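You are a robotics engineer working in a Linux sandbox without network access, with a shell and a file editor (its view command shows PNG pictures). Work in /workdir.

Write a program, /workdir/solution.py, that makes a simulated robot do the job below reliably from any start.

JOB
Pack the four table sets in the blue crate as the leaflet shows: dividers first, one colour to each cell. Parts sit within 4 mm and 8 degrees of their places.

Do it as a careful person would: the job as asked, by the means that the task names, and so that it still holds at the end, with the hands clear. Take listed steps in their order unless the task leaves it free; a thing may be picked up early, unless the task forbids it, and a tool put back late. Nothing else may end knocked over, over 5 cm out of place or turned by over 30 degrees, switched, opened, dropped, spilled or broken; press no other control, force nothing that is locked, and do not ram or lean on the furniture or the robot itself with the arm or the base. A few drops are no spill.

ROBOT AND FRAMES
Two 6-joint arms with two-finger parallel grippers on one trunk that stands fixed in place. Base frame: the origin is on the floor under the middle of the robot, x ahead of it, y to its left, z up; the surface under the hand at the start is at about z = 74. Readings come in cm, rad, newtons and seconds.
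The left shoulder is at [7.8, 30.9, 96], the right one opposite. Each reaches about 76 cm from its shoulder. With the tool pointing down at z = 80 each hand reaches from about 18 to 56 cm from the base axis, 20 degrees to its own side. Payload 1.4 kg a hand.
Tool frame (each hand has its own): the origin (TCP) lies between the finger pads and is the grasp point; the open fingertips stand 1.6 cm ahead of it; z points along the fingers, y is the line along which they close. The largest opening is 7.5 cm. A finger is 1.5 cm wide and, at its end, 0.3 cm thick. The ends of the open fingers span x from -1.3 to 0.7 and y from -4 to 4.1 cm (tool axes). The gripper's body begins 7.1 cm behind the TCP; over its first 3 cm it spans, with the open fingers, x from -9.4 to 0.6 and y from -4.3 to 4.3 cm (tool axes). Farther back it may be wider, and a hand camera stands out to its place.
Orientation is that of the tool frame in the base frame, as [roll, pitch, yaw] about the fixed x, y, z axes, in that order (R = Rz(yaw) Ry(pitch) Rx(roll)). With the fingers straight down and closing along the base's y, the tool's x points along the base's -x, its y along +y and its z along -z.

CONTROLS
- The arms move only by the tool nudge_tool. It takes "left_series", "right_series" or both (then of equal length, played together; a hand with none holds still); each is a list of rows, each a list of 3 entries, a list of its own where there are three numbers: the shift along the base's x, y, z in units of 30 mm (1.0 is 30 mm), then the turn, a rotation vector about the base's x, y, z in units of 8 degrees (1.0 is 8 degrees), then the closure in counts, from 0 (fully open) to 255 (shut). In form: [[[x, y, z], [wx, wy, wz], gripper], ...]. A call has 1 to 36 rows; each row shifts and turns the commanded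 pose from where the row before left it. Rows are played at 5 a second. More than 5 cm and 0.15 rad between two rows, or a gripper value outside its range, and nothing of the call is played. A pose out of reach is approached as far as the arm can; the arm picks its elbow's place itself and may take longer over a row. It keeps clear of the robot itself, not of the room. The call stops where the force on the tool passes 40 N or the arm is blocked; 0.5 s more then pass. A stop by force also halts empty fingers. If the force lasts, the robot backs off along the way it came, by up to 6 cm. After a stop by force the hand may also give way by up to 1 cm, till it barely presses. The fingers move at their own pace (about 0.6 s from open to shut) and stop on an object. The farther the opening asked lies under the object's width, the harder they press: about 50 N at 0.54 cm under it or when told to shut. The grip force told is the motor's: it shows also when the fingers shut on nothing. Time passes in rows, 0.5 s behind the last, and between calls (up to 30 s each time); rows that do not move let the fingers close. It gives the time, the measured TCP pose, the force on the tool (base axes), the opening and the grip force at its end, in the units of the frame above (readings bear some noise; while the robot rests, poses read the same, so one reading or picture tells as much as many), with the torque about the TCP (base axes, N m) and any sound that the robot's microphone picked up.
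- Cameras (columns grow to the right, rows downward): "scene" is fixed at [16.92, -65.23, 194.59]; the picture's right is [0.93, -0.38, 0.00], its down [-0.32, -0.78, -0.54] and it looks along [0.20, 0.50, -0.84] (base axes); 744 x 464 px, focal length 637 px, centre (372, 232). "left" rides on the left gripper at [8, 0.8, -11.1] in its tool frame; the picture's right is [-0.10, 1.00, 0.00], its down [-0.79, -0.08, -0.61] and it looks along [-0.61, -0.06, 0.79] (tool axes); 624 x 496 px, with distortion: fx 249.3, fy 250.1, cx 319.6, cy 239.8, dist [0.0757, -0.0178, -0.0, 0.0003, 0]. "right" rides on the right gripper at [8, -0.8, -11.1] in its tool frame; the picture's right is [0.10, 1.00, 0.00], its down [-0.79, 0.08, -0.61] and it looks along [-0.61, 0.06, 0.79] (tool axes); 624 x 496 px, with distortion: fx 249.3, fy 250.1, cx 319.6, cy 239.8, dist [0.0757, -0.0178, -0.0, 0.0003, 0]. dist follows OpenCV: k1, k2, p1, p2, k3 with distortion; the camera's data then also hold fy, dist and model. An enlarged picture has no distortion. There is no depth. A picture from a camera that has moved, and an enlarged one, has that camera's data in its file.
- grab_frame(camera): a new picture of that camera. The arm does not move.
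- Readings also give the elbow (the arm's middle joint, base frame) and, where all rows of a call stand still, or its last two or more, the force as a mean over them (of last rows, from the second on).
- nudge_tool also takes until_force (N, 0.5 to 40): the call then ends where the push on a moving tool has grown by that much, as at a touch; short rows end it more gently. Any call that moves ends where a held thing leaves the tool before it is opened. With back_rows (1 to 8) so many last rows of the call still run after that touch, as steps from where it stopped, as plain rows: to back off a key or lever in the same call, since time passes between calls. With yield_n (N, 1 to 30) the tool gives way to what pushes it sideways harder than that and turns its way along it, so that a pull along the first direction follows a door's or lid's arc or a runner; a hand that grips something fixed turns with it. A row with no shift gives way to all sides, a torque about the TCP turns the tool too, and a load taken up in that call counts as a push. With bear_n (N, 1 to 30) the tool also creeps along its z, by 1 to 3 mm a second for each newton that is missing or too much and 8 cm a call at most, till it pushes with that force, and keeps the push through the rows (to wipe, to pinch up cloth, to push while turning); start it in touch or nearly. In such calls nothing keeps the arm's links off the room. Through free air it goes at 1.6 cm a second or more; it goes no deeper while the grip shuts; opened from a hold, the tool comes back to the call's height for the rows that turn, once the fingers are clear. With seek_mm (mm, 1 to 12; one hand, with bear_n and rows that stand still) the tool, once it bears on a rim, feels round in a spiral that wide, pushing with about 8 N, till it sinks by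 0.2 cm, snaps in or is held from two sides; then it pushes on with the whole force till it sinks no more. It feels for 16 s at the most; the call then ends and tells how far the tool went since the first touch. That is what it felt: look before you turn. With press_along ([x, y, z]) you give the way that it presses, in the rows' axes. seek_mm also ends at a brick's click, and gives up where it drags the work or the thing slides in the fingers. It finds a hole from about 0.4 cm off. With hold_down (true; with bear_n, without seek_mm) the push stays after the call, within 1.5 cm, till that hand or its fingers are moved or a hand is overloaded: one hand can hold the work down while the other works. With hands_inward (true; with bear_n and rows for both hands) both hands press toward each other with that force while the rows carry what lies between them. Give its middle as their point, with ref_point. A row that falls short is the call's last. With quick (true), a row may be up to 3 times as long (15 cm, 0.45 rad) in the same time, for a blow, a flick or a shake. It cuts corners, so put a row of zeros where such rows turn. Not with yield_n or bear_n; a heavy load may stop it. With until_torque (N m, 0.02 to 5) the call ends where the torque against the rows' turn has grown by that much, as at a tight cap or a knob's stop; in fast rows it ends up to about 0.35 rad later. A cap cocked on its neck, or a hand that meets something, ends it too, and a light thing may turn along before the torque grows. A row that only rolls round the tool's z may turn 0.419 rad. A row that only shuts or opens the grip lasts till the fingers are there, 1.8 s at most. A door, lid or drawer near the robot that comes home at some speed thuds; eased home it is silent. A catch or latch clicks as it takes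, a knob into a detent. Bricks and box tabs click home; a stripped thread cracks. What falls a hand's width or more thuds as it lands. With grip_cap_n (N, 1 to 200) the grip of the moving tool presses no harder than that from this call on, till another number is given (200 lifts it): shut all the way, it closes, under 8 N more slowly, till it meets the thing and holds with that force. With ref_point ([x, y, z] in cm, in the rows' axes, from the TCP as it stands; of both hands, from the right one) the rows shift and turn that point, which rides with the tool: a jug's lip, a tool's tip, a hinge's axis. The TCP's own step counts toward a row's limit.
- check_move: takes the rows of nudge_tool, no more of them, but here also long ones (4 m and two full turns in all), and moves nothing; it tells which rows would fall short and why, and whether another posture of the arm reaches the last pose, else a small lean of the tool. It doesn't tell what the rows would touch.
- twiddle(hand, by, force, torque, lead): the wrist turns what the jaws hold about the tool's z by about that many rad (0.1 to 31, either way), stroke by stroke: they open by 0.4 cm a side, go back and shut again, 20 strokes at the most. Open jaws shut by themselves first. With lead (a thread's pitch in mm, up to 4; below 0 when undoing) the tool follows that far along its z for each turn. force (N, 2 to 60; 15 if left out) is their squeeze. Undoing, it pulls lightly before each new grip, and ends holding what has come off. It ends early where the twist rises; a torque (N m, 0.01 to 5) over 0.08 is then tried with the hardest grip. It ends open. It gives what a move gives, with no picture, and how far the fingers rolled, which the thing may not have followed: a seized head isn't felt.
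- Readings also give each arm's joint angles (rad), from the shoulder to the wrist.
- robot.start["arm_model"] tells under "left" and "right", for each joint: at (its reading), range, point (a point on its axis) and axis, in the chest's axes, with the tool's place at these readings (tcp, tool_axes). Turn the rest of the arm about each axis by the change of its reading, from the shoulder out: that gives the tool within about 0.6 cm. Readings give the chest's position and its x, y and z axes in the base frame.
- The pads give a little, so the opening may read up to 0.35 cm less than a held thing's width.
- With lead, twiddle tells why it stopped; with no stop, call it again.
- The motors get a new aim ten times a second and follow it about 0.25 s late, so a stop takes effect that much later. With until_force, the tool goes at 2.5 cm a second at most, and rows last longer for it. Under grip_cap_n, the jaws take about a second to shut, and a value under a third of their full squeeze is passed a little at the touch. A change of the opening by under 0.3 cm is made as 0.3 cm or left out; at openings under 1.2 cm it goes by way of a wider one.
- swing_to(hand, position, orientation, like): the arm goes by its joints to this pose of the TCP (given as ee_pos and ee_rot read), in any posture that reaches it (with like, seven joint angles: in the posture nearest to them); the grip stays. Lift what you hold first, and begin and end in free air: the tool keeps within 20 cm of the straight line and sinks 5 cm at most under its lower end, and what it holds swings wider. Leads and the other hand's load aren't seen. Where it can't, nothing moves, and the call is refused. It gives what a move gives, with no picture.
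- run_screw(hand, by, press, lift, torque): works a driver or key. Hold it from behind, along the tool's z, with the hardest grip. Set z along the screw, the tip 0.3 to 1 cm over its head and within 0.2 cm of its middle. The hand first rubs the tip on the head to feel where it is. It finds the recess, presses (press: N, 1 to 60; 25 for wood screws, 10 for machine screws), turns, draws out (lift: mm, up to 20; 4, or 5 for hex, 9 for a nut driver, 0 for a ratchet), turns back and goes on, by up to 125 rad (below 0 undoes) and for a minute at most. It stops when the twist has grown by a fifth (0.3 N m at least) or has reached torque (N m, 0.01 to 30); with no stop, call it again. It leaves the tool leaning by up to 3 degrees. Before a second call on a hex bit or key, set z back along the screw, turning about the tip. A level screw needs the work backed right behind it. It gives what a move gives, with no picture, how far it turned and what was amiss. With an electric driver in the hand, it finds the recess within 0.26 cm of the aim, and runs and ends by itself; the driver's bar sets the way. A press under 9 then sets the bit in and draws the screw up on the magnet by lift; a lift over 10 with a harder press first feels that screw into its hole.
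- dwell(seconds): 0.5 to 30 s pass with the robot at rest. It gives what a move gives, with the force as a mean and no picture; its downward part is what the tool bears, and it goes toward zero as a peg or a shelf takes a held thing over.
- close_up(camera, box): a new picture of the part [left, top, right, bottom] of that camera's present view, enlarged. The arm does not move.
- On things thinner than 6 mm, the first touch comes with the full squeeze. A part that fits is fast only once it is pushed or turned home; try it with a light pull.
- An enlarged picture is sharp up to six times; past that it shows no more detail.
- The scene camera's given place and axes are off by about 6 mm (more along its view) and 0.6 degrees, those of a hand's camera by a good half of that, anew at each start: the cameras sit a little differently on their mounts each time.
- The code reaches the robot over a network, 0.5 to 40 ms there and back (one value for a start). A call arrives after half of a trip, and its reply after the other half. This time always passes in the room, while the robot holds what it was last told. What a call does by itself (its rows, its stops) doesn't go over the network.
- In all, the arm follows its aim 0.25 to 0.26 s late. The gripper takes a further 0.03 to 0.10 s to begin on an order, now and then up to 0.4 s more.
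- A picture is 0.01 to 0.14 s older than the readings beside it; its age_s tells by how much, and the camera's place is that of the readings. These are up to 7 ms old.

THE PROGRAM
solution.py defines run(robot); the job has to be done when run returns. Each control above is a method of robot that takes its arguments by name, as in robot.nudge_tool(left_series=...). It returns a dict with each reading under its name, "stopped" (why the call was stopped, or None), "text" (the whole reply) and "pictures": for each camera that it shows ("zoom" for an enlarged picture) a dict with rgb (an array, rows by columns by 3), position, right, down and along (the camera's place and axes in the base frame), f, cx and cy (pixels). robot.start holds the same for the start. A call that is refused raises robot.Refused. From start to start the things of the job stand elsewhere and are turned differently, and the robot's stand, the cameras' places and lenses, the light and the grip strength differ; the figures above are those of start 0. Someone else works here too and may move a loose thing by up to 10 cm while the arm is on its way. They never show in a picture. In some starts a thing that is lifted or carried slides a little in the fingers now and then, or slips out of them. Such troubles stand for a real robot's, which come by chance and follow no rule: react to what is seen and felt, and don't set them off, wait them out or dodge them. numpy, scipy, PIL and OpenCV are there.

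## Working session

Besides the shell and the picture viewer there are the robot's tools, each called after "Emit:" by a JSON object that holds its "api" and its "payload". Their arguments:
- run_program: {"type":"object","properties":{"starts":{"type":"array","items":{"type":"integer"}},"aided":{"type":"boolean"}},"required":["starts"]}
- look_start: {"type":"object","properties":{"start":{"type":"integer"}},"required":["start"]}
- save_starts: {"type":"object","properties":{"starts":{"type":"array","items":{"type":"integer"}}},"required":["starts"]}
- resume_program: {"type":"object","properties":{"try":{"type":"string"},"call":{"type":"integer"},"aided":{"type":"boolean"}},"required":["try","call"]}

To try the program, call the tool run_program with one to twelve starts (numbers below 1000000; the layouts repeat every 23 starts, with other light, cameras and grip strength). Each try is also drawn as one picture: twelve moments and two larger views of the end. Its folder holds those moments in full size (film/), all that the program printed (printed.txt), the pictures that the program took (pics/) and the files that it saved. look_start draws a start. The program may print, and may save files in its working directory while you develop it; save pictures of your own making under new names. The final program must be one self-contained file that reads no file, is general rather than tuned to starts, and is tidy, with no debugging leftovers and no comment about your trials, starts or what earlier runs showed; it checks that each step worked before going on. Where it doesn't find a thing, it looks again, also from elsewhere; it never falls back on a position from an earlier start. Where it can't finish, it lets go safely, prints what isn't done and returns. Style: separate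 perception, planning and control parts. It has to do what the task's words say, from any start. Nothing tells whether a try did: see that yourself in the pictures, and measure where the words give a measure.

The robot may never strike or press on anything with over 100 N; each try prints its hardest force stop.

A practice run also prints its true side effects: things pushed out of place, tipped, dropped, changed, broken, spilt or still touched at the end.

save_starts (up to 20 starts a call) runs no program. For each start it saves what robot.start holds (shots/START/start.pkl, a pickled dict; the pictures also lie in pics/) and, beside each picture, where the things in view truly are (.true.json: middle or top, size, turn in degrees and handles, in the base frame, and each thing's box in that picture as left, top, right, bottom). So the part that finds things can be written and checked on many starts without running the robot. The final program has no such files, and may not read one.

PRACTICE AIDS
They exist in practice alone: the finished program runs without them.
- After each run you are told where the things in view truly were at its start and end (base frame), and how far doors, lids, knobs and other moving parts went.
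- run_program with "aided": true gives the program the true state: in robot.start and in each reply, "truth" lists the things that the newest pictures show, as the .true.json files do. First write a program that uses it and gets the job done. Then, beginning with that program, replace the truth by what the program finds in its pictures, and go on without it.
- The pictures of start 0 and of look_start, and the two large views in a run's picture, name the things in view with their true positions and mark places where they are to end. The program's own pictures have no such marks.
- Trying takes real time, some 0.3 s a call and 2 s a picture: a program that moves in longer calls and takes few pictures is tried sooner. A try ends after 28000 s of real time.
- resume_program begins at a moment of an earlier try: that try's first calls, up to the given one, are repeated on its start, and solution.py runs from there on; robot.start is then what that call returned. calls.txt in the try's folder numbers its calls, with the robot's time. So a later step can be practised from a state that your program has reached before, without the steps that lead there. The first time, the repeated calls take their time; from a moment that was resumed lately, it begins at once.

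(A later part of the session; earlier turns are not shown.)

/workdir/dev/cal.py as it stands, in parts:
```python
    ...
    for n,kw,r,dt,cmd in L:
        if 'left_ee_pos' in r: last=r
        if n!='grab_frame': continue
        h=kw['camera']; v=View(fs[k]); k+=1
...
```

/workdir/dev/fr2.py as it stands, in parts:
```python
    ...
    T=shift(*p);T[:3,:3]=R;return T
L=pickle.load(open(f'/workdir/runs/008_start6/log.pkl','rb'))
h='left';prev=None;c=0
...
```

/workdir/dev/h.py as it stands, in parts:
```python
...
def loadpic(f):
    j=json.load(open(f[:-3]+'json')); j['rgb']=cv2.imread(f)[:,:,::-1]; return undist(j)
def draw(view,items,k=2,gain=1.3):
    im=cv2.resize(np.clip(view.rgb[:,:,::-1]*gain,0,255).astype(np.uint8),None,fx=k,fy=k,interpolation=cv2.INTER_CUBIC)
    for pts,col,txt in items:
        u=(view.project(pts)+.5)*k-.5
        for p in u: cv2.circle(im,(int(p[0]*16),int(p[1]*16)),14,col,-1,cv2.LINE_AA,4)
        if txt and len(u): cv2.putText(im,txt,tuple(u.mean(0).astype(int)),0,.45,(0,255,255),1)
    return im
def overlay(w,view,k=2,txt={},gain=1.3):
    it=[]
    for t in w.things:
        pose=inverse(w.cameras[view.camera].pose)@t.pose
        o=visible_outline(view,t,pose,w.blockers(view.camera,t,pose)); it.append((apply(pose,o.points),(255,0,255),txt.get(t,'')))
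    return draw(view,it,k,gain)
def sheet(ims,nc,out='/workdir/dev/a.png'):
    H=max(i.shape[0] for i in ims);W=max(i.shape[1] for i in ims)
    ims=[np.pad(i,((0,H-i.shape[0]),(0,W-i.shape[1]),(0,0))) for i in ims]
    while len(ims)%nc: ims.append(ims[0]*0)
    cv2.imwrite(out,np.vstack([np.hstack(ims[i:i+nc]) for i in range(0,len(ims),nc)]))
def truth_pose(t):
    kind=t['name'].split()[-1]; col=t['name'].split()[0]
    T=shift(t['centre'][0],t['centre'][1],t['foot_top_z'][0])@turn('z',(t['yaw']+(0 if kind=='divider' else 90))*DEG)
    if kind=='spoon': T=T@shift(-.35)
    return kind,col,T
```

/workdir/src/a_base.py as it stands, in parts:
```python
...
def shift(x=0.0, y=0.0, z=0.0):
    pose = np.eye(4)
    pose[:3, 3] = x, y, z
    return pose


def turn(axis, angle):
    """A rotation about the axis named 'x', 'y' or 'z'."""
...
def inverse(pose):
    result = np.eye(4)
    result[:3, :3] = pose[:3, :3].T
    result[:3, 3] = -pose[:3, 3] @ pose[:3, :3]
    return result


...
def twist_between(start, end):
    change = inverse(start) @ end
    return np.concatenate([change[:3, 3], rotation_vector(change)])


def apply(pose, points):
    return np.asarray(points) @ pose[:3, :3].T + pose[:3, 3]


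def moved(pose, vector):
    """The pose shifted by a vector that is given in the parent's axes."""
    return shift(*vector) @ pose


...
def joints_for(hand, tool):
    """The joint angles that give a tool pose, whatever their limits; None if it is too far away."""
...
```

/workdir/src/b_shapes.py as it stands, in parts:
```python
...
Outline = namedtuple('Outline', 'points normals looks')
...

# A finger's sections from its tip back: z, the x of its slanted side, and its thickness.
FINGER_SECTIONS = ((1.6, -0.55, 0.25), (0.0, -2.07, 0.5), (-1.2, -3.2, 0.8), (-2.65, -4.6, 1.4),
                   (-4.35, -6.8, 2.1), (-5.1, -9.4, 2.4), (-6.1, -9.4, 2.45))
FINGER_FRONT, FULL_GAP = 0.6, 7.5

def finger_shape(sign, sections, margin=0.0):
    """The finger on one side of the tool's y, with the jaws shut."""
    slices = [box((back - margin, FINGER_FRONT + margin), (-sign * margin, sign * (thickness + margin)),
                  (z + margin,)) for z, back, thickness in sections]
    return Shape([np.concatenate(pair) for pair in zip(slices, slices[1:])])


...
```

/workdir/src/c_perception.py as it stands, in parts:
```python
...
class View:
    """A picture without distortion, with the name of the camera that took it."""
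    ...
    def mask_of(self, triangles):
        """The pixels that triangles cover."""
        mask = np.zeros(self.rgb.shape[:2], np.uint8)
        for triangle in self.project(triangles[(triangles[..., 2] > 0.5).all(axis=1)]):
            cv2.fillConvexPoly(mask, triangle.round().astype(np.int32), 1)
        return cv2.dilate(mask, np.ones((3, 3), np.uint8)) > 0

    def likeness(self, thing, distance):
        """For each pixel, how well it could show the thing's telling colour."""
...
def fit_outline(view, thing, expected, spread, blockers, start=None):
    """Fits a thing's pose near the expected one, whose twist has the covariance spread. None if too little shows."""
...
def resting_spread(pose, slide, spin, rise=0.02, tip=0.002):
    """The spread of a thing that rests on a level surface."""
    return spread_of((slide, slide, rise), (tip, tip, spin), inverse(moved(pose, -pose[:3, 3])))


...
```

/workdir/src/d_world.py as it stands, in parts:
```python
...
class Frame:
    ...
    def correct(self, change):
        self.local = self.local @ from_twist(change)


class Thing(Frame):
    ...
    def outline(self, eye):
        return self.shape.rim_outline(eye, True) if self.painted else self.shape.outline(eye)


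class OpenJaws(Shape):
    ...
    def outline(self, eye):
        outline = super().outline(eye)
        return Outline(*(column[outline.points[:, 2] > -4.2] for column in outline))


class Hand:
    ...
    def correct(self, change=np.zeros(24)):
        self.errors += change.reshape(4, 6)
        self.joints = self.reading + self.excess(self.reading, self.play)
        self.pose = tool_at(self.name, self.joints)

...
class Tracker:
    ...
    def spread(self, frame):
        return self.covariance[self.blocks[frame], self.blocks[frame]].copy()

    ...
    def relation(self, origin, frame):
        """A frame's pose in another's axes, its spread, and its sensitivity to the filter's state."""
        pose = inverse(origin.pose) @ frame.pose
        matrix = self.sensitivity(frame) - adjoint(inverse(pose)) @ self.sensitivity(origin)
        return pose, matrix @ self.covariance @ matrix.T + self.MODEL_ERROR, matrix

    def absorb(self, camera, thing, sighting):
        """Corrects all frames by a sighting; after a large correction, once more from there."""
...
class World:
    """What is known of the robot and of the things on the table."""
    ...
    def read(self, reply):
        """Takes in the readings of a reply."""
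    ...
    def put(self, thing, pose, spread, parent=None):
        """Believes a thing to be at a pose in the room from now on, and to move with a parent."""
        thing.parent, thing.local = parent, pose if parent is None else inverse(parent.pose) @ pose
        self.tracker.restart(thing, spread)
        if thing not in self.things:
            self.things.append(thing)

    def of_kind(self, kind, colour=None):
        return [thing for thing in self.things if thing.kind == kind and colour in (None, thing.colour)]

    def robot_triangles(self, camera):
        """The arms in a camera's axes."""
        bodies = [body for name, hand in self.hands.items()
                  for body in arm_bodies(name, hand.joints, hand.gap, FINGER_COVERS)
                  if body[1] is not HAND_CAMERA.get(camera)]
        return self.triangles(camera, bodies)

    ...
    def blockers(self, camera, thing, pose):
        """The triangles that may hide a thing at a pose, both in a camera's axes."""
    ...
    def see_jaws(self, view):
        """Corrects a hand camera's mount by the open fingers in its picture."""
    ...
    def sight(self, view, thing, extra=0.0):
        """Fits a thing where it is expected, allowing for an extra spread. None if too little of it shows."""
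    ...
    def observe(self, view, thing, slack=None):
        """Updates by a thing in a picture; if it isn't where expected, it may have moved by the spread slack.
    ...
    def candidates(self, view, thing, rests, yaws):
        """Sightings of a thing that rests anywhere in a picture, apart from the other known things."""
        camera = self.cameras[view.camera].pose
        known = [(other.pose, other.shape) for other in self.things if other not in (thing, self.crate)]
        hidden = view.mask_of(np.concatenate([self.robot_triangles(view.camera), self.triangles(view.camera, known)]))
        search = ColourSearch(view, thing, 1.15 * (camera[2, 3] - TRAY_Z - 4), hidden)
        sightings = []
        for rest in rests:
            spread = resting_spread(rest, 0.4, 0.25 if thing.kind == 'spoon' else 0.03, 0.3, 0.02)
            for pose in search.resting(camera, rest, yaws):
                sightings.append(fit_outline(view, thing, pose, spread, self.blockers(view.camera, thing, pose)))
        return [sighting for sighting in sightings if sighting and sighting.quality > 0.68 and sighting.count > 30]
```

```bash
cd /workdir; cat > dev/rep.py <<'E'
def rep(f,*pairs):
    f='/workdir/src/'+f; s=open(f).read()
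    for a,b in zip(pairs[::2],pairs[1::2]):
        assert s.count(a)==1,(s.count(a),a); s=s.replace(a,b)
    open(f,'w').write(s)
E
python3 - <<'E'
exec(open('/workdir/dev/rep.py').read())
rep('b_shapes.py','''# A finger's sections from its tip back: z, the x of its slanted side, and its thickness.
FINGER_SECTIONS = ((1.6, -0.55, 0.25), (0.0, -2.07, 0.5), (-1.2, -3.2, 0.8), (-2.65, -4.6, 1.4),
                   (-4.35, -6.8, 2.1), (-5.1, -9.4, 2.4), (-6.1, -9.4, 2.45))
FINGER_FRONT, FULL_GAP = 0.6, 7.5''','''# A finger's sections from its tip back: z, the x of its slanted side, and the y of its inner and outer face.
FINGER_SECTIONS = ((1.51, -0.58, 0.03, 0.26), (0.0, -1.91, 0.03, 0.54), (-1.2, -2.97, 0.1, 0.77),
                   (-2.65, -4.3, 0.19, 1.38), (-4.35, -6.8, 0.27, 2.09), (-5.1, -9.4, 0.3, 2.4),
                   (-6.1, -9.4, 0.3, 2.45))
FINGER_FRONT, FULL_GAP = 0.49, 7.5''','''(-sign * margin, sign * (thickness + margin)),
                  (z + margin,)) for z, back, thickness in sections]''','''(sign * (inner - margin), sign * (outer + margin)),
                  (z + margin,)) for z, back, inner, outer in sections]''')
rep('d_world.py','''        return Outline(*(column[outline.points[:, 2] > -4.2] for column in outline))''','''        return Outline(*(column[(outline.points[:, ::2] > -4.2).all(axis=1)] for column in outline))''')
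E
cat >> src/d_world.py <<'E'

    def discover(self, view, wanted):
        """Adds the things of the wanted kinds and colours that a picture shows standing and that aren't known yet."""
        camera, found = self.cameras[view.camera], []
        for kind, colour in wanted:
            rest = shift(z=TABLE_Z if kind == 'crate' else TRAY_Z)
            found += [(sighting, Thing(kind, colour))
                      for sighting in self.candidates(view, Thing(kind, colour), [rest], STANDING_YAWS[kind])]
        for sighting, thing in sorted(found, key=lambda pair: -pair[0].quality * pair[0].count ** 0.3):
            pose = upright(camera.pose @ sighting.pose, TABLE_Z if thing.kind == 'crate' else TRAY_Z, camera.pose)
            if not any(overlap(thing, pose, other) for other in self.things):
                self.put(thing, pose, resting_spread(pose, 3.0, 0.002 if thing.round else 0.1, 0.04,
                                                     0.03 if thing.kind in ('spoon', 'divider') else 0.002))
                self.tracker.absorb(camera, thing, sighting)


STANDING_YAWS = {'crate': (-45 * DEG, 45 * DEG), 'divider': (65 * DEG, 115 * DEG), 'spoon': (-10 * DEG, 10 * DEG),
                 'dish': (0, 0), 'bowl': (0, 0), 'cup': (0, 0)}


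def upright(pose, height, camera):
    """A seen pose, set level and slid along its line of sight to a height."""
    ray = pose[:3, 3] - camera[:3, 3]
    place = camera[:3, 3] + ray * (height - camera[2, 3]) / ray[2]
    return shift(*place) @ turn('z', math.atan2(pose[1, 0], pose[0, 0]))


def overlap(thing, pose, other):
    """Whether a thing at a pose would stand where another one is."""
    def covers(shape, frame, point):
        return (abs(apply(inverse(frame), point)[:2]) < shape.corners[:, :2].max(axis=0) + 0.5).all()
    return covers(other.shape, other.pose, pose[:3, 3]) or covers(thing.shape, pose, other.pose[:3, 3])
E
cat > dev/t3.py <<'E'
exec(open('/workdir/dev/h.py').read())
for s in range(40):
    st=pickle.load(open(f'/workdir/shots/{s}/start.pkl','rb')); w=World(st)
    tr=json.load(open(f'/workdir/shots/{s}/pics/000_scene.true.json'))['things'][0]
    v=View('scene',st['pictures']['scene']); t=time.time()
    c=w.candidates(v,Thing('crate','blue'),[shift(z=74)],STANDING_YAWS['crate'])
    print(s,[(round(g.quality,2),g.count,(w.cameras['scene'].pose@g.pose)[:2,3]-tr['centre'][:2]) for g in c],'%.2f'%(time.time()-t))
E
python3 dev/t3.py | sed 's/np.float64//g;s/array//g'
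```

```text
0 [] 0.09
1 [(np.float32(0.77), 81, ([ -1.04, -12.77]))] 0.10
2 [] 0.05
3 [] 0.04
4 [(np.float32(0.99), 176, ([0.2 , 1.49]))] 0.06
5 [(np.float32(1.0), 91, ([ 2.16, -0.55]))] 0.06
6 [] 0.05
7 [] 0.05
8 [] 0.03
9 [] 0.04
10 [] 0.03
11 [(np.float32(0.99), 176, ([-1.61, -0.9 ]))] 0.05
12 [] 0.03
13 [] 0.04
14 [(np.float32(0.99), 176, ([-0.56,  1.19]))] 0.05
15 [] 0.03
16 [] 0.03
17 [(np.float32(0.98), 158, ([-0.39, -0.58]))] 0.06
18 [] 0.03
19 [] 0.07
20 [(np.float32(0.98), 105, ([-0.11, -0.68]))] 0.08
21 [(np.float32(0.9), 176, ([1.81, 1.26]))] 0.07
22 [(np.float32(0.85), 142, ([-0.91, -0.96]))] 0.06
23 [] 0.07
24 [(np.float32(0.86), 176, ([-0.14, -0.17]))] 0.07
25 [] 0.04
26 [] 0.03
27 [] 0.05
28 [(np.float32(0.98), 103, ([0.35, 0.42]))] 0.09
29 [(np.float32(0.98), 100, ([-0.58, -0.89]))] 0.07
30 [] 0.06
31 [(np.float32(0.98), 176, ([-0.19,  1.28]))] 0.06
32 [] 0.03
33 [(np.float32(0.89), 132, ([-0.06, -0.28]))] 0.08
34 [(np.float32(0.96), 124, ([-1.73, -1.13]))] 0.09
35 [] 0.03
36 [] 0.03
37 [(np.float32(0.99), 176, ([0.24, 0.59]))] 0.05
38 [] 0.03
39 [(np.float32(0.98), 173, ([-2.82,  0.07]))] 0.07
```

```bash
cd /workdir; cat > dev/t3.py <<'E'
exec(open('/workdir/dev/h.py').read())
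ims=[]
for s in (0,1,2,6,13,16):
    st=pickle.load(open(f'/workdir/shots/{s}/start.pkl','rb')); w=World(st)
    v=View('scene',st['pictures']['scene']); m=v.mask_of(w.robot_triangles('scene'))
    im=draw(v,[],1,1.5); im[v.likeness(Thing('crate','blue'),100)>.6]=(255,255,0)
    cv2.drawContours(im,cv2.findContours(m.astype(np.uint8),1,1)[0],-1,(0,0,255),1); ims.append(im[:,100:644])
sheet(ims,3)
E
python3 dev/t3.py
```

```text
(no output)
```

View /workdir/dev/a.png

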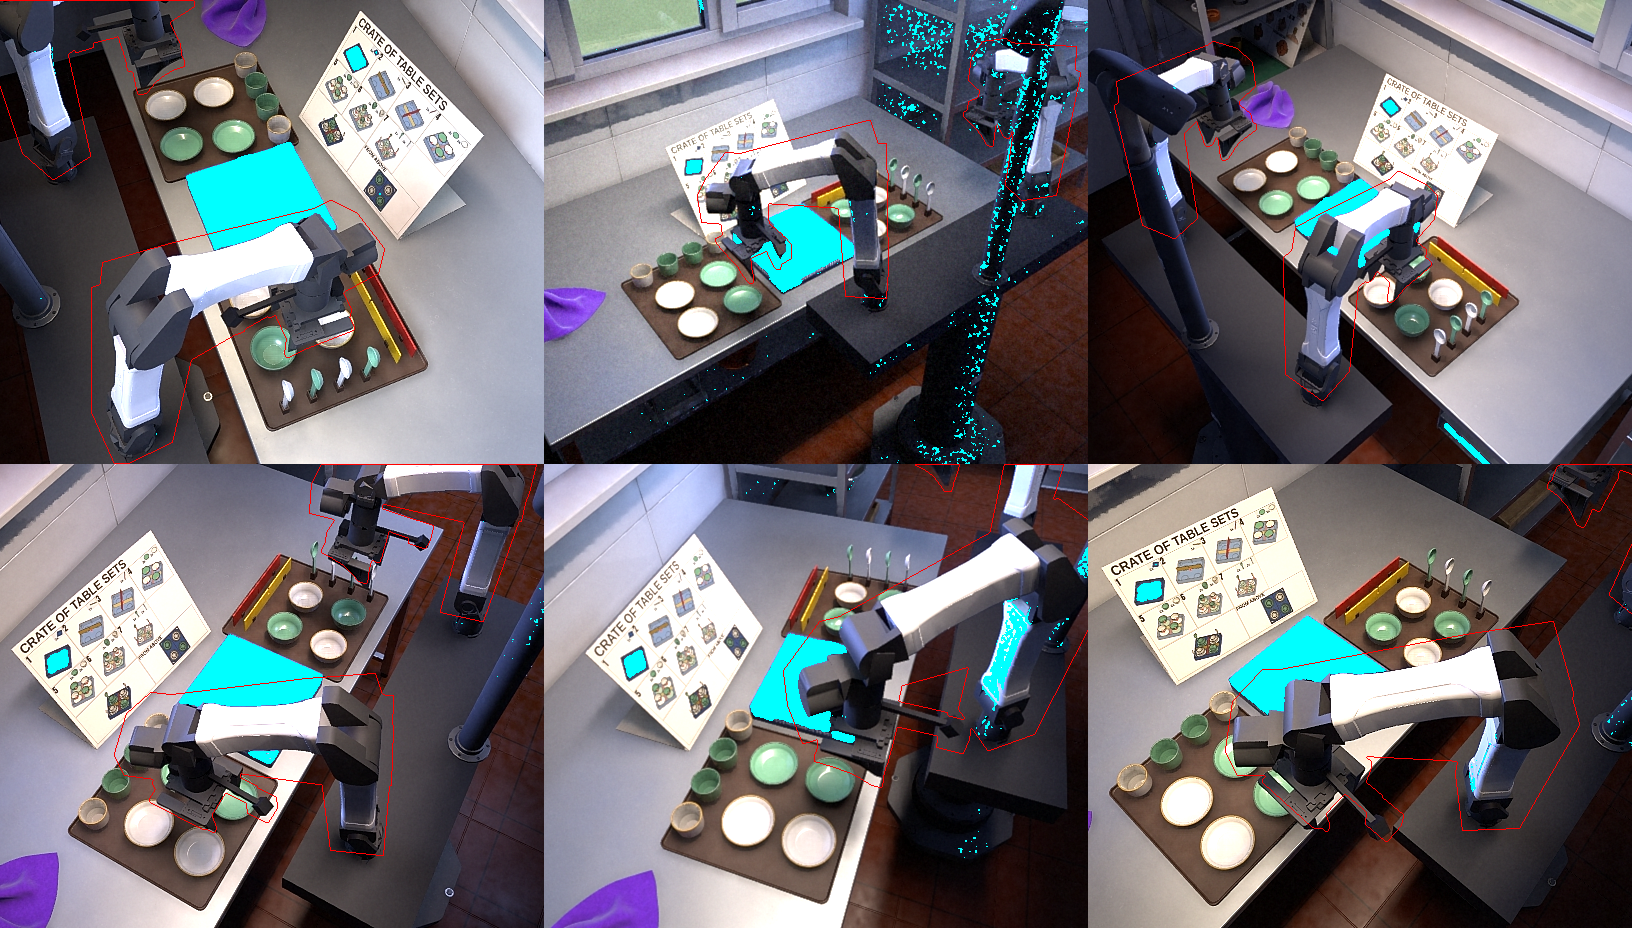

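```bash
cd /workdir; cat > dev/t4.py <<'E'
exec(open('/workdir/dev/h.py').read())
s=int(sys.argv[1]); run=f'/workdir/runs/008_start{s}'
st=pickle.load(open(f'/workdir/shots/{s}/start.pkl','rb')); w=World(st)
TR=[truth_pose(t) for t in json.load(open(f'/workdir/shots/{s}/pics/000_scene.true.json'))['things']]
L=pickle.load(open(run+'/log.pkl','rb'))
w.crate=Thing('crate','blue'); p=moved(TR[0][2],(1.5,-1,0)); w.put(w.crate,p,resting_spread(p,2.5,.03))
W=[(k,c) for k in('dish','bowl','cup','spoon') for c in('green','white')]+[('divider','red'),('divider','yellow')]
ims=[];n=0
def P(p,R):
    T=shift(*p);T[:3,:3]=R;return T
for i,(name,k,e,dt,cmd) in enumerate(L):
    if 'left_ee_pos' in e:
        w.read(e)
        for h in HANDS:
            H=w.hands[h]; H.play=np.clip((joints_for(h,P(*cmd[h]))-H.reading)/[.002,.01,.01,.008,.008,.008],-1,1); H.correct()
    if name=='grab_frame' and k['camera']!='scene':
        h=k['camera']; v=View(h,loadpic(f'{run}/pics/{i+1:03d}_{h}.png')); t0=time.time(); n+=1
        if np.trace(w.tracker.spread(w.cameras[h]))>.2: w.see_jaws(v)
        txt={};out=''
        for t in list(w.things):
            ex,sp,_=w.tracker.relation(w.cameras[h],t); g=w.sight(v,t)
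            r=w.observe(v,t)
            if g: txt[t]='%.2f'%g.quality
            if t is w.crate and g: out+='crate q%.2f n%d innov %s sd %.2f'%(g.quality,g.count,twist_between(ex,w.tracker.relation(w.cameras[h],t)[0])[:3],np.trace(sp[:3,:3])**.5)
            elif r is False: out+=' | %s %.2f/%d'%(t,g.quality,g.count)
        t1=time.time(); m=len(w.things)
        w.discover(v,[x for x in W if len(w.of_kind(*x))<(1 if x[0]=='divider' else 2)])
        print(i+1,h,out,'NEW',[str(t) for t in w.things[m:]],'%.1f %.1f'%(t1-t0,time.time()-t1))
        if str(i+1) in sys.argv[2:]: ims.append(overlay(w,v,1.5,txt)[:560])
for t in w.things:
    c=[x[2] for x in TR if x[:2]==(t.kind,t.colour)]; d=min((twist_between(T,t.pose) for T in c),key=lambda d:np.linalg.norm(d[:3]))
    print(t,t.pose[:3,3],d*[1,1,1,57,57,57])
if ims: sheet(ims,2)
E
python3 dev/t4.py 3 7 36
```

```text
Traceback (most recent call last):
  File "/workdir/dev/t4.py", line 17, in <module>
    h=k['camera']; v=View(h,loadpic(f'{run}/pics/{i+1:03d}_{h}.png')); t0=time.time(); n+=1
                            ~~~~~~~^^^^^^^^^^^^^^^^^^^^^^^^^^^^^^^^^
  File "<string>", line 12, in loadpic
FileNotFoundError: [Errno 2] No such file or directory: '/workdir/runs/008_start3/pics/006_left.json'
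```

```bash
cd /workdir; sed -i "s|v=View(h,loadpic(f'{run}/pics/{i+1:03d}_{h}.png'))|v=View(h,loadpic(FS[n]))|; s|^ims=\[\];n=0|ims=[];n=0;FS=[f for f in sorted(glob.glob(run+'/pics/*t.png')) if '000_' not in f]|; s|if str(i+1) in|if str(n) in|; s|print(i+1,h|print(n,h|" dev/t4.py; python3 dev/t4.py 3 1 4
```

```text
1 left crate q0.93 n130 innov [-0.95  0.03  0.58] sd 4.72 NEW ['green dish', 'white cup', 'white bowl', 'yellow divider', 'white bowl'] 0.1 0.8
2 left crate q0.84 n121 innov [ 0.08 -0.05  0.04] sd 0.47 NEW ['green cup', 'red divider'] 0.1 0.6
3 left crate q0.85 n129 innov [-0.14 -0.37  0.02] sd 0.65 NEW ['green bowl'] 0.1 0.5
4 left crate q0.88 n117 innov [ 0.11 -0.03 -0.  ] sd 0.41 NEW ['green bowl'] 0.1 0.5
5 left crate q0.92 n119 innov [ 0.03  0.12 -0.13] sd 0.39 | green bowl 0.50/60 | green bowl 0.47/40 NEW ['white dish'] 0.1 0.4
6 left crate q0.82 n120 innov [-0.15 -0.1  -0.03] sd 0.14 | green bowl 0.52/56 | green bowl 0.51/43 NEW [] 0.1 0.4
7 left crate q0.93 n108 innov [-0.31  0.12 -0.49] sd 0.29 | green dish 0.12/35 | green bowl 0.00/22 NEW [] 0.1 0.4
8 left crate q0.95 n108 innov [ 0.17  0.07 -0.04] sd 0.17 | green dish 0.13/54 | green bowl 0.19/44 NEW [] 0.1 0.4
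9 left crate q0.86 n109 innov [0.32 0.05 0.07] sd 0.25 | green dish 0.00/15 | green bowl 0.28/71 NEW [] 0.1 0.4
10 left crate q0.85 n114 innov [ 0.05  0.1  -0.03] sd 0.12 | green dish 0.00/14 | green bowl 0.29/70 | white dish 0.00/17 NEW [] 0.1 0.4
11 left crate q0.96 n81 innov [-0.02 -0.01 -0.09] sd 0.20 | green bowl 0.41/88 NEW ['white dish'] 0.1 0.5
12 left crate q0.95 n110 innov [ 0.04 -0.16 -0.  ] sd 0.13 | green bowl 0.39/88 | green bowl 0.45/80 NEW [] 0.1 0.4
13 left crate q0.97 n87 innov [-0.25  0.27 -0.01] sd 0.23 | green dish 0.22/23 | green bowl 0.12/88 NEW [] 0.1 0.4
14 left crate q0.99 n86 innov [-0.1  -0.05  0.01] sd 0.12 | green dish 0.23/18 | red divider 0.51/35 | green bowl 0.11/75 NEW [] 0.1 0.4
15 left crate q0.88 n119 innov [-0.05  0.1  -0.12] sd 0.21 | green dish 0.22/26 NEW [] 0.1 0.4
16 left crate q0.85 n109 innov [-0.03 -0.09  0.03] sd 0.12 | green dish 0.35/27 NEW [] 0.1 0.4
17 left crate q0.75 n119 innov [ 0.01 -0.56  0.18] sd 0.26 | green dish 0.25/30 NEW ['green dish', 'white spoon'] 0.1 0.4
18 left crate q0.87 n106 innov [-0.02 -0.13  0.05] sd 0.20 | green dish 0.36/45 NEW [] 0.1 0.3
19 left crate q0.90 n120 innov [ 0.16  0.1  -0.06] sd 0.20 | green dish 0.21/78 NEW [] 0.1 0.3
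20 left crate q0.95 n137 innov [-0.06  0.29 -0.11] sd 0.21 | green dish 0.55/88 | white spoon 0.35/73 NEW [] 0.1 0.3
21 left crate q0.90 n101 innov [ 0.25 -0.11  0.14] sd 0.23 | green bowl 0.49/58 NEW [] 0.1 0.3
22 left crate q0.89 n108 innov [-0.05  0.13 -0.15] sd 0.22 | green dish 0.25/79 NEW [] 0.1 0.3
23 left crate q0.78 n109 innov [-0.07  0.03 -0.05] sd 0.20 | green cup 0.00/15 | green dish 0.28/43 NEW [] 0.1 0.3
24 left crate q0.87 n89 innov [ 0.04 -0.06 -0.1 ] sd 0.21 | green bowl 0.27/88 NEW [] 0.1 0.3
25 left crate q0.91 n133 innov [0.09 0.25 0.07] sd 0.22 | green bowl 0.12/88 NEW ['green cup'] 0.1 0.3
26 left crate q0.97 n119 innov [-0.31 -0.18  0.07] sd 0.21 | green dish 0.04/65 NEW [] 0.1 0.4
27 left crate q0.77 n133 innov [ 0.18 -0.11  0.19] sd 0.22 | green dish 0.35/35 | green cup 0.00/24 NEW ['green spoon'] 0.2 0.3
28 left crate q0.77 n111 innov [-0.12  0.16 -0.12] sd 0.21 | green dish 0.33/81 | red divider 0.40/25 NEW [] 0.1 0.3
29 right crate q0.81 n131 innov [ 0.53 -1.21 -0.43] sd 3.51 | green bowl 0.49/31 | green dish 0.24/40 NEW [] 0.2 0.2
30 right crate q0.85 n75 innov [0.2  0.   0.18] sd 0.46 | green dish 0.11/65 NEW [] 0.1 0.2
31 right crate q0.95 n104 innov [-0.36 -0.16  0.23] sd 0.68 | green dish 0.40/71 | green bowl 0.26/88 NEW [] 0.1 0.3
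32 right crate q0.87 n108 innov [ 0.11 -0.    0.13] sd 0.23 | green dish 0.39/75 | green bowl 0.29/88 | green bowl 0.36/25 NEW [] 0.1 0.3
33 right crate q0.91 n127 innov [0.15 0.33 0.23] sd 0.39 | green bowl 0.35/68 NEW [] 0.1 0.3
34 right crate q0.87 n101 innov [-0.05  0.17 -0.04] sd 0.30 | green bowl 0.49/88 NEW [] 0.1 0.3
35 right crate q0.96 n129 innov [ 0.17 -0.11  0.27] sd 0.35 | white bowl 0.55/18 | green dish 0.41/62 NEW [] 0.1 0.3
36 right crate q0.99 n127 innov [-0.05  0.17  0.25] sd 0.21 | white bowl 0.54/24 | green dish 0.38/88 NEW [] 0.1 0.3
37 right crate q0.92 n145 innov [0.14 0.29 0.15] sd 0.27 | green dish 0.19/30 | green cup 0.52/50 | green dish 0.26/88 NEW [] 0.2 0.3
38 right crate q0.87 n151 innov [-0.05  0.09  0.04] sd 0.16 | green dish 0.17/27 | green dish 0.27/78 NEW [] 0.1 0.3
39 right crate q0.87 n119 innov [-0.18  0.08 -0.15] sd 0.27 | green bowl 0.33/64 | green bowl 0.25/42 NEW [] 0.1 0.3
40 right crate q0.93 n125 innov [-0.    0.02  0.02] sd 0.15 | green bowl 0.35/88 NEW [] 0.1 0.3
41 right crate q0.83 n116 innov [0.02 0.06 0.16] sd 0.28 | green bowl 0.34/88 | green bowl 0.22/69 NEW [] 0.1 0.3
42 right crate q0.75 n102 innov [-0.08  0.07  0.04] sd 0.17 | green bowl 0.42/88 | green bowl 0.16/40 NEW [] 0.1 0.2
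43 right crate q0.91 n88 innov [0.03 0.19 0.02] sd 0.26 | green bowl 0.40/88 | green bowl 0.21/88 NEW [] 0.1 0.2
44 right crate q0.89 n94 innov [0.07 0.06 0.02] sd 0.18 | green bowl 0.52/70 | green bowl 0.54/88 NEW [] 0.1 0.3
45 right crate q1.00 n112 innov [-0.03 -0.36 -0.09] sd 0.24 | green dish 0.29/25 NEW [] 0.1 0.3
46 right crate q0.91 n137 innov [ 0.02 -0.14 -0.11] sd 0.23 | green bowl 0.35/54 NEW [] 0.1 0.2
blue crate [39.15  7.62 73.95] [-0.35  0.62 -0.05  0.13  0.75  1.03]
green dish [ 43.53 -17.21  74.51] [  1.33 -47.91   0.11  -0.3   -0.27   0.02]
white cup [51.81 25.97 74.62] [-0.69  0.87  0.22  0.16  0.3   0.  ]
white bowl [ 42.03 -25.62  74.43] [ 0.33  0.68  0.03 -0.17 -0.08  0.01]
yellow divider [ 51.7  -23.18  74.43] [  -0.82    0.2     0.03   -0.71   -3.92 -177.68]
white bowl [ 29.63 -14.05  74.56] [ 0.13  0.45  0.16 -0.44 -0.2   0.09]
green cup [51.68 33.78 74.52] [-0.82 -6.92  0.12 -0.13  0.38 -0.02]
red divider [ 55.13 -23.1   74.2 ] [  -0.9     0.33   -0.2    -0.83    0.31 -177.82]
green bowl [40.52 29.65 74.27] [11.02 55.95 -0.13  0.02 -0.07 -0.  ]
green bowl [29.4  29.64 74.17] [-0.1  55.94 -0.23  0.    0.09  0.  ]
white dish [28.66 44.55 74.48] [-1.04  0.35  0.08  0.37  0.08 -0.01]
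white dish [41.19 44.68 74.46] [-1.01  0.48  0.06  0.35 -0.11  0.  ]
green dish [ 29.15 -30.62  74.39] [ -0.55 -61.32  -0.01  -0.06  -0.09   0.01]
white spoon [ 27.98 -38.08  74.47] [ 0.33 -1.28  0.07 -0.76  2.69  9.04]
green cup [51.8  41.65 74.35] [-0.7   0.95 -0.05  0.03  0.22 -0.  ]
green spoon [ 44.67 -36.11  74.41] [11.42  0.69  0.01 -0.26  2.03  7.72]
```

```bash
cd /workdir; python3 - <<'E'
exec(open('/workdir/dev/rep.py').read())
rep('d_world.py','''                sightings.append(fit_outline(view, thing, pose, spread, self.blockers(view.camera, thing, pose)))
        return [sighting for sighting in sightings if sighting and sighting.quality > 0.68 and sighting.count > 30]
''','''                sighting = fit_outline(view, thing, pose, spread, self.blockers(view.camera, thing, pose))
                if sighting and sighting.count > 0.55 * len(thing.outline(inverse(pose)[:3, 3]).points):
                    floating = ((camera @ sighting.pose)[2, 3] - rest[2, 3]) / height_doubt
                    sightings.append(sighting._replace(quality=sighting.quality - 0.1 * floating ** 2))
        return [sighting for sighting in sightings if sighting.quality > 0.68]
''','''        sightings = []
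        for rest in rests:''','''        sightings, height_doubt = [], 0.02 * (camera[2, 3] - TRAY_Z) + 2.0 * (thing.kind == 'crate')
        for rest in rests:''')
E
python3 dev/t4.py 3 1 4 | grep -v 'sd .... NEW \[\]' | cut -c1-200; python3 dev/t4.py 6 4 11 31 40| grep -v 'sd .... NEW \[\]'| cut -c1-200
```

```text
1 left crate q0.93 n130 innov [-0.95  0.03  0.58] sd 4.72 NEW ['white cup', 'green dish', 'white dish', 'yellow divider', 'white bowl'] 0.1 0.7
2 left crate q0.84 n121 innov [ 0.06 -0.04  0.09] sd 0.47 NEW ['green cup'] 0.1 0.7
3 left crate q0.85 n129 innov [-0.07  0.02 -0.26] sd 0.66 NEW ['green bowl'] 0.1 0.6
4 left crate q0.83 n126 innov [-0.01  0.11 -0.03] sd 0.41 NEW ['green dish'] 0.1 0.6
5 left crate q0.91 n119 innov [-0.09 -0.11 -0.04] sd 0.38 | green bowl 0.50/61 NEW [] 0.1 0.5
6 left crate q0.79 n121 innov [-0.14  0.04 -0.14] sd 0.14 NEW ['white bowl'] 0.1 0.5
7 left crate q0.95 n110 innov [-0.02 -0.17  0.03] sd 0.29 | green dish 0.12/34 NEW [] 0.1 0.5
8 left crate q0.93 n113 innov [ 0.1   0.11 -0.  ] sd 0.17 | green dish 0.08/54 | white bowl 0.49/72 NEW [] 0.1 0.5
9 left crate q0.88 n108 innov [0.11 0.02 0.1 ] sd 0.25 | green dish 0.00/16 | white dish 0.08/49 | green bowl 0.31/72 | white bowl 0.04/25 NEW ['red divider'] 0.1 0.5
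10 left crate q0.84 n116 innov [ 0.06  0.07 -0.02] sd 0.12 | green dish 0.00/16 | white dish 0.06/50 | green bowl 0.25/71 | white bowl 0.00/17 NEW [] 0.1 0.4
11 left crate q1.00 n82 innov [-0.12  0.05 -0.08] sd 0.20 | white dish 0.00/15 | green bowl 0.40/88 | white bowl 0.02/47 NEW [] 0.1 0.4
12 left crate q0.97 n114 innov [ 0.12 -0.07 -0.04] sd 0.13 | green bowl 0.43/88 | white bowl 0.13/21 | red divider 0.46/15 NEW [] 0.1 0.4
13 left crate q0.87 n88 innov [-0.14  0.11  0.12] sd 0.23 | green dish 0.19/24 | green bowl 0.17/88 NEW ['white dish'] 0.1 0.5
14 left crate q0.99 n86 innov [-0.08 -0.09  0.07] sd 0.13 | green dish 0.25/17 | green bowl 0.17/79 NEW [] 0.1 0.4
15 left crate q0.88 n119 innov [-0.03 -0.03  0.03] sd 0.21 | green dish 0.16/25 | white bowl 0.23/35 NEW [] 0.1 0.4
16 left crate q0.92 n108 innov [-0.06 -0.09  0.04] sd 0.12 | green dish 0.29/28 NEW [] 0.1 0.4
17 left crate q0.76 n119 innov [ 0.05 -0.13  0.  ] sd 0.26 | green dish 0.39/51 | white dish 0.28/37 NEW [] 0.1 0.4
18 left crate q0.91 n112 innov [ 0.01  0.07 -0.06] sd 0.20 | green dish 0.30/53 | white dish 0.23/26 NEW [] 0.1 0.4
19 left crate q0.90 n121 innov [ 0.27 -0.25 -0.11] sd 0.20 | green dish 0.13/88 | white dish 0.04/53 NEW [] 0.1 0.4
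20 left crate q0.94 n136 innov [-0.1   0.21 -0.21] sd 0.21 NEW ['green bowl'] 0.1 0.4
21 left crate q0.89 n102 innov [ 0.11 -0.01  0.01] sd 0.23 | white cup 0.50/16 | white dish 0.18/44 NEW [] 0.1 0.3
22 left crate q0.93 n108 innov [ 0.07 -0.01 -0.04] sd 0.22 | green dish 0.34/88 NEW [] 0.1 0.3
23 left crate q0.81 n110 innov [-0.03  0.06  0.  ] sd 0.20 | green cup 0.00/16 NEW [] 0.1 0.3
24 left crate q0.91 n92 innov [-0.05  0.   -0.07] sd 0.21 | white dish 0.00/30 | green bowl 0.27/88 | white bowl 0.03/35 NEW [] 0.1 0.3
25 left crate q0.93 n134 innov [0.08 0.13 0.  ] sd 0.22 | white bowl 0.52/50 NEW ['green cup'] 0.1 0.3
26 left crate q0.97 n121 innov [-0.13 -0.35  0.26] sd 0.21 | green dish 0.15/74 | white dish 0.20/52 NEW [] 0.1 0.4
27 left crate q0.77 n135 innov [0.18 0.02 0.11] sd 0.22 | green dish 0.29/88 | green cup 0.00/24 NEW ['green spoon'] 0.2 0.3
28 left crate q0.80 n109 innov [-0.05 -0.02 -0.04] sd 0.21 | green dish 0.32/88 NEW [] 0.1 0.3
29 right crate q0.81 n132 innov [ 1.29 -0.64 -0.38] sd 3.47 | white dish 0.06/32 | green bowl 0.53/30 NEW [] 0.2 0.2
30 right crate q0.84 n75 innov [-0.08  0.23  0.21] sd 0.47 | green dish 0.10/72 | white dish 0.06/34 NEW [] 0.1 0.2
31 right crate q0.88 n104 innov [-0.1  -0.26  0.65] sd 0.69 | green dish 0.31/69 | green bowl 0.24/88 NEW [] 0.2 0.3
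32 right crate q0.92 n106 innov [ 0.15 -0.02  0.14] sd 0.23 | green dish 0.31/76 | green bowl 0.30/88 | green dish 0.55/25 NEW [] 0.1 0.3
33 right crate q0.91 n127 innov [0.08 0.21 0.19] sd 0.39 | green bowl 0.37/69 | white bowl 0.45/51 NEW [] 0.1 0.3
34 right crate q0.88 n100 innov [-0.06  0.21 -0.05] sd 0.30 | green bowl 0.54/88 NEW [] 0.1 0.2
35 right crate q0.94 n129 innov [ 0.24 -0.05  0.28] sd 0.35 | white dish 0.43/14 NEW [] 0.1 0.3
36 right crate q0.96 n127 innov [-0.14  0.11  0.15] sd 0.21 | white dish 0.41/22 NEW [] 0.1 0.3
37 right crate q0.92 n144 innov [0.2  0.2  0.15] sd 0.27 | green dish 0.22/29 | green cup 0.53/50 NEW [] 0.1 0.2
38 right crate q0.86 n151 innov [-0.03  0.06  0.05] sd 0.16 | green dish 0.22/27 NEW [] 0.1 0.2
39 right crate q0.88 n118 innov [-0.13  0.01 -0.14] sd 0.27 | green bowl 0.37/64 NEW [] 0.1 0.3
40 right crate q0.92 n124 innov [0.03 0.   0.05] sd 0.15 | green bowl 0.33/88 NEW [] 0.1 0.3
41 right crate q0.83 n116 innov [0.16 0.2  0.2 ] sd 0.28 | green bowl 0.35/88 | white bowl 0.42/72 NEW [] 0.1 0.3
42 right crate q0.82 n105 innov [0.03 0.16 0.1 ] sd 0.17 | green bowl 0.41/88 | white bowl 0.52/60 NEW [] 0.1 0.2
43 right crate q0.92 n88 innov [-0.07  0.01 -0.01] sd 0.26 | green bowl 0.40/88 | white bowl 0.33/45 NEW [] 0.1 0.3
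44 right crate q0.91 n94 innov [ 0.05 -0.02  0.02] sd 0.18 | green bowl 0.53/69 | white bowl 0.47/72 NEW [] 0.1 0.3
45 right crate q0.98 n111 innov [-0.07 -0.32 -0.03] sd 0.24 | green dish 0.20/25 NEW [] 0.1 0.3
46 right crate q0.95 n136 innov [-0.08 -0.07  0.07] sd 0.23 | green bowl 0.32/53 NEW [] 0.1 0.2
blue crate [39.12  7.81 73.93] [-0.38  0.81 -0.07  0.31  0.67  1.32]
white cup [51.74 26.18 74.61] [-0.76  1.08  0.21  0.14  0.38 -0.  ]
green dish [ 43.55 -17.29  74.41] [  1.35 -47.99   0.01  -0.14  -0.32   0.01]
white dish [ 43.32 -29.19  74.79] [  1.12 -73.39   0.39  -0.24  -0.23   0.  ]
yellow divider [ 51.8  -22.97  74.38] [  -1.03    0.3    -0.02   -0.84   -4.16 -177.48]
white bowl [ 29.66 -13.98  74.5 ] [ 0.16  0.52  0.1  -0.44 -0.12  0.04]
green cup [51.59 34.   74.5 ] [-0.91 -6.7   0.1  -0.14  0.39 -0.03]
green bowl [40.47 29.9  74.17] [10.97 56.2  -0.23  0.03 -0.09 -0.  ]
green dish [28.84 31.29 74.4 ] [-0.86  0.59 -0.    0.58  0.15  0.01]
white bowl [28.34 41.34 74.38] [-1.16 55.84 -0.02  0.27 -0.06 -0.02]
red divider [ 55.2  -22.9   74.12] [  -1.1     0.4    -0.28   -0.69   -0.52 -177.61]
white dish [41.05 44.76 74.49] [-1.15  0.56  0.09  0.38 -0.13 -0.02]
green bowl [ 29.96 -25.84  74.35] [ 0.46  0.46 -0.05 -0.25 -0.2   0.02]
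green cup [51.67 41.87 74.36] [-0.83  1.17 -0.04  0.04  0.24  0.  ]
green spoon [ 44.75 -35.98  74.37] [11.5   0.82 -0.03 -0.39  2.01  7.57]
1 left crate q0.98 n129 innov [-1.36  0.32  0.24] sd 4.77 NEW ['white cup', 'white bowl', 'green dish', 'white bowl'] 0.1 0.7
2 left crate q0.94 n126 innov [-0.06 -0.02  0.07] sd 0.46 NEW ['yellow divider', 'green cup'] 0.1 0.6
3 left crate q0.95 n116 innov [-0.12 -0.01 -0.05] sd 0.59 NEW ['white dish'] 0.1 0.6
5 left crate q1.00 n103 innov [-0.23 -0.02 -0.25] sd 0.50 | green dish 0.14/38 NEW [] 0.1 0.5
6 left crate q1.00 n101 innov [0.13 0.01 0.03] sd 0.20 | green dish 0.18/52 NEW [] 0.1 0.5
7 left crate q0.91 n102 innov [0.09 0.07 0.02] sd 0.36 | green dish 0.00/25 NEW ['green bowl', 'green bowl'] 0.1 0.7
8 left crate q0.75 n105 innov [0.08 0.04 0.02] sd 0.13 | green dish 0.00/16 | white dish 0.00/16 NEW [] 0.1 0.5
11 left crate q0.99 n84 innov [-0.02  0.1   0.  ] sd 0.26 | green dish 0.31/21 | green bowl 0.22/65 NEW ['white dish'] 0.1 0.5
12 left crate q0.96 n83 innov [-0.07 -0.   -0.04] sd 0.13 | green bowl 0.00/14 | green bowl 0.16/57 NEW [] 0.1 0.4
13 left crate q0.93 n113 innov [-0.16 -0.16 -0.08] sd 0.22 | green dish 0.49/26 | green bowl 0.50/88 | green bowl 0.24/18 NEW [] 0.1 0.4
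14 left crate q0.94 n103 innov [ 0.06  0.07 -0.  ] sd 0.13 | green bowl 0.48/60 NEW ['white cup'] 0.1 0.4
15 left crate q0.92 n115 innov [ 0.09  0.01 -0.01] sd 0.28 | green dish 0.53/33 NEW ['green dish'] 0.1 0.4
16 left crate q0.91 n116 innov [ 0.1  -0.31  0.03] sd 0.17 | green dish 0.26/52 NEW ['red divider'] 0.1 0.3
17 left crate q0.99 n134 innov [ 0.06  0.21 -0.17] sd 0.22 | green bowl 0.26/37 NEW ['white spoon'] 0.1 0.3
18 left crate q0.99 n97 innov [-0.1   0.1  -0.12] sd 0.25 | green bowl 0.55/53 | white spoon 0.24/17 NEW ['white spoon'] 0.1 0.3
19 left crate q0.96 n99 innov [-0.06 -0.13 -0.08] sd 0.22 | green cup 0.00/26 | green bowl 0.29/35 | white spoon 0.39/54 NEW ['green spoon'] 0.1 0.1
20 left crate q1.00 n80 innov [ 0.14  0.09 -0.06] sd 0.22 | green spoon 0.00/26 NEW [] 0.1 0.1
21 left crate q0.98 n130 innov [ 0.05  0.2  -0.09] sd 0.24 | green bowl 0.23/55 | green bowl 0.45/22 | red divider 0.17/40 NEW [] 0.1 0.1
22 left crate q0.97 n125 innov [ 0.11 -0.04 -0.01] sd 0.23 | green dish 0.48/82 | green bowl 0.12/74 | green dish 0.25/30 | white spoon 0.51/66 NEW [] 0.1 0.1
23 left crate q0.89 n101 innov [-0.13 -0.44 -0.05] sd 0.22 | green dish 0.42/81 NEW [] 0.1 0.1
24 left crate q0.99 n137 innov [ 0.03  0.33 -0.11] sd 0.25 | green dish 0.43/88 | white spoon 0.44/25 NEW [] 0.1 0.1
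25 left crate q0.96 n111 innov [ 0.05  0.   -0.06] sd 0.23 | green dish 0.00/17 | green bowl 0.31/46 | green bowl 0.23/50 NEW [] 0.1 0.1
26 left crate q0.91 n131 innov [-0.14  0.06 -0.1 ] sd 0.23 | green bowl 0.53/44 | red divider 0.30/37 NEW [] 0.1 0.1
27 left crate q0.99 n134 innov [ 0.01 -0.18  0.16] sd 0.21 | red divider 0.10/29 NEW [] 0.1 0.1
28 left crate q1.00 n122 innov [-0.    0.11 -0.03] sd 0.21 | green bowl 0.31/42 | green dish 0.38/61 | white spoon 0.40/41 NEW [] 0.1 0.1
29 right crate q0.91 n101 innov [0.02 0.33 0.19] sd 3.21 | green dish 0.38/53 | green bowl 0.00/20 | green bowl 0.20/88 NEW [] 0.2 0.1
30 right crate q0.90 n100 innov [-0.37  0.08  0.05] sd 0.42 | green dish 0.38/54 | green bowl 0.00/26 | green bowl 0.17/88 NEW [] 0.2 0.1
31 right crate q0.91 n133 innov [-0.03 -0.23 -0.22] sd 0.67 | green bowl 0.28/65 NEW [] 0.1 0.1
33 right crate q0.92 n133 innov [ 0.27 -0.27  0.18] sd 0.34 | white cup 0.10/20 | green dish 0.42/88 | white spoon 0.24/17 NEW [] 0.1 0.1
34 right crate q0.85 n131 innov [-0.09  0.04  0.1 ] sd 0.23 | green dish 0.36/88 NEW [] 0.1 0.1
35 right crate q0.95 n129 innov [-0.34  0.11 -0.3 ] sd 0.32 | green dish 0.22/26 | green bowl 0.40/78 | red divider 0.14/28 | green spoon 0.00/19 NEW [] 0.1 0.1
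36 right crate q0.95 n118 innov [ 0.07 -0.01  0.  ] sd 0.17 | green dish 0.13/42 | green bowl 0.17/66 | white cup 0.00/31 | red divider 0.28/34 NEW [] 0.1 0.1
37 right crate q0.82 n121 innov [-0.04  0.   -0.14] sd 0.29 | green bowl 0.00/14 | green dish 0.47/34 | red divider 0.33/36 | white spoon 0.52/44 NEW [] 0.1 0.1
38 right crate q0.85 n117 innov [0.1  0.11 0.04] sd 0.22 | green dish 0.08/24 | red divider 0.42/41 | white spoon 0.53/49 | green spoon 0.55/53 NEW [] 0.1 0.1
39 right crate q1.00 n125 innov [-0.1   0.02  0.09] sd 0.23 | green dish 0.28/53 | green bowl 0.28/88 | green bowl 0.28/88 NEW [] 0.1 0.1
40 right crate q0.96 n138 innov [-0.02 -0.07  0.03] sd 0.18 | green dish 0.20/64 | green bowl 0.34/88 | green bowl 0.32/88 NEW ['green cup'] 0.1 0.1
41 right crate q0.95 n122 innov [0.21 0.31 0.14] sd 0.24 | white cup 0.00/19 | green dish 0.35/88 NEW [] 0.1 0.0
42 right crate q0.79 n123 innov [ 0.05 -0.05  0.01] sd 0.15 | green dish 0.36/88 NEW [] 0.1 0.0
43 right crate q0.99 n146 innov [-0.02  0.08  0.  ] sd 0.25 | green dish 0.29/26 | green bowl 0.21/44 | green bowl 0.24/44 | red divider 0.30/44 NEW [] 0.1 0.0
44 right crate q0.99 n148 innov [ 0.02 -0.    0.03] sd 0.14 | green dish 0.27/26 | green bowl 0.20/29 | green bowl 0.21/59 | red divider 0.27/44 NEW [] 0.1 0.0
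45 right crate q0.96 n129 innov [-0.24 -0.16 -0.09] sd 0.24 | green dish 0.31/31 | green bowl 0.19/88 | green bowl 0.26/79 NEW [] 0.2 0.0
46 right crate q0.88 n101 innov [-0.14  0.16  0.18] sd 0.22 | green bowl 0.09/53 | green bowl 0.07/88 | red divider 0.52/33 NEW [] 0.2 0.0
blue crate [44.11  7.37 73.9 ] [-0.39  0.37 -0.1   0.06  0.43  0.64]
white cup [56.91 25.59 74.55] [-0.59  0.49  0.15 -0.04  0.21 -0.  ]
white bowl [ 46.56 -25.77  74.46] [ 0.06  0.43  0.06 -0.3  -0.08 -0.  ]
green dish [ 48.05 -17.39  74.44] [  0.85 -48.09   0.04  -0.16  -0.16  -0.01]
white bowl [ 34.2  -14.2   74.51] [-0.1   0.2   0.11 -0.45 -0.1  -0.04]
yellow divider [ 56.22 -23.36  74.45] [  -0.44   -0.08    0.05   -0.03   -2.83 -178.06]
green cup [56.86 33.47 74.4 ] [-0.64 -7.23  0.   -0.17  0.39 -0.02]
white dish [34.01 44.25 74.52] [-0.69  0.05  0.12  0.21 -0.06 -0.01]
green bowl [35.12 29.25 74.28] [ 0.82 55.45 -0.12  0.05  0.25  0.  ]
green bowl [46.62 29.18 74.43] [12.32 55.38  0.03  0.09  0.06  0.05]
white dish [46.51 44.38 74.42] [-0.69  0.18  0.02  0.41 -0.19 -0.01]
white cup [56.88 48.98 74.48] [-0.62  0.48  0.08  0.04 -0.2  -0.  ]
green dish [ 33.75 -30.58  74.44] [ -0.95 -61.28   0.04  -0.02   0.04   0.01]
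red divider [ 59.57 -19.53  74.28] [  -4.27   -0.03   -0.12   -0.57    6.79 -177.65]
white spoon [ 32.62 -36.41  74.44] [ 0.07  0.39  0.04  1.56  2.26 -1.74]
white spoon [ 43.83 -36.97  74.35] [ 0.08 -0.27 -0.05 -1.17  1.67 -1.38]
green spoon [ 49.53 -37.05  74.33] [11.38 -0.35 -0.07 -0.39  2.07 27.4 ]
green cup [56.68 40.98 74.42] [-0.82  0.28  0.02 -0.11  0.14 -0.03]
```

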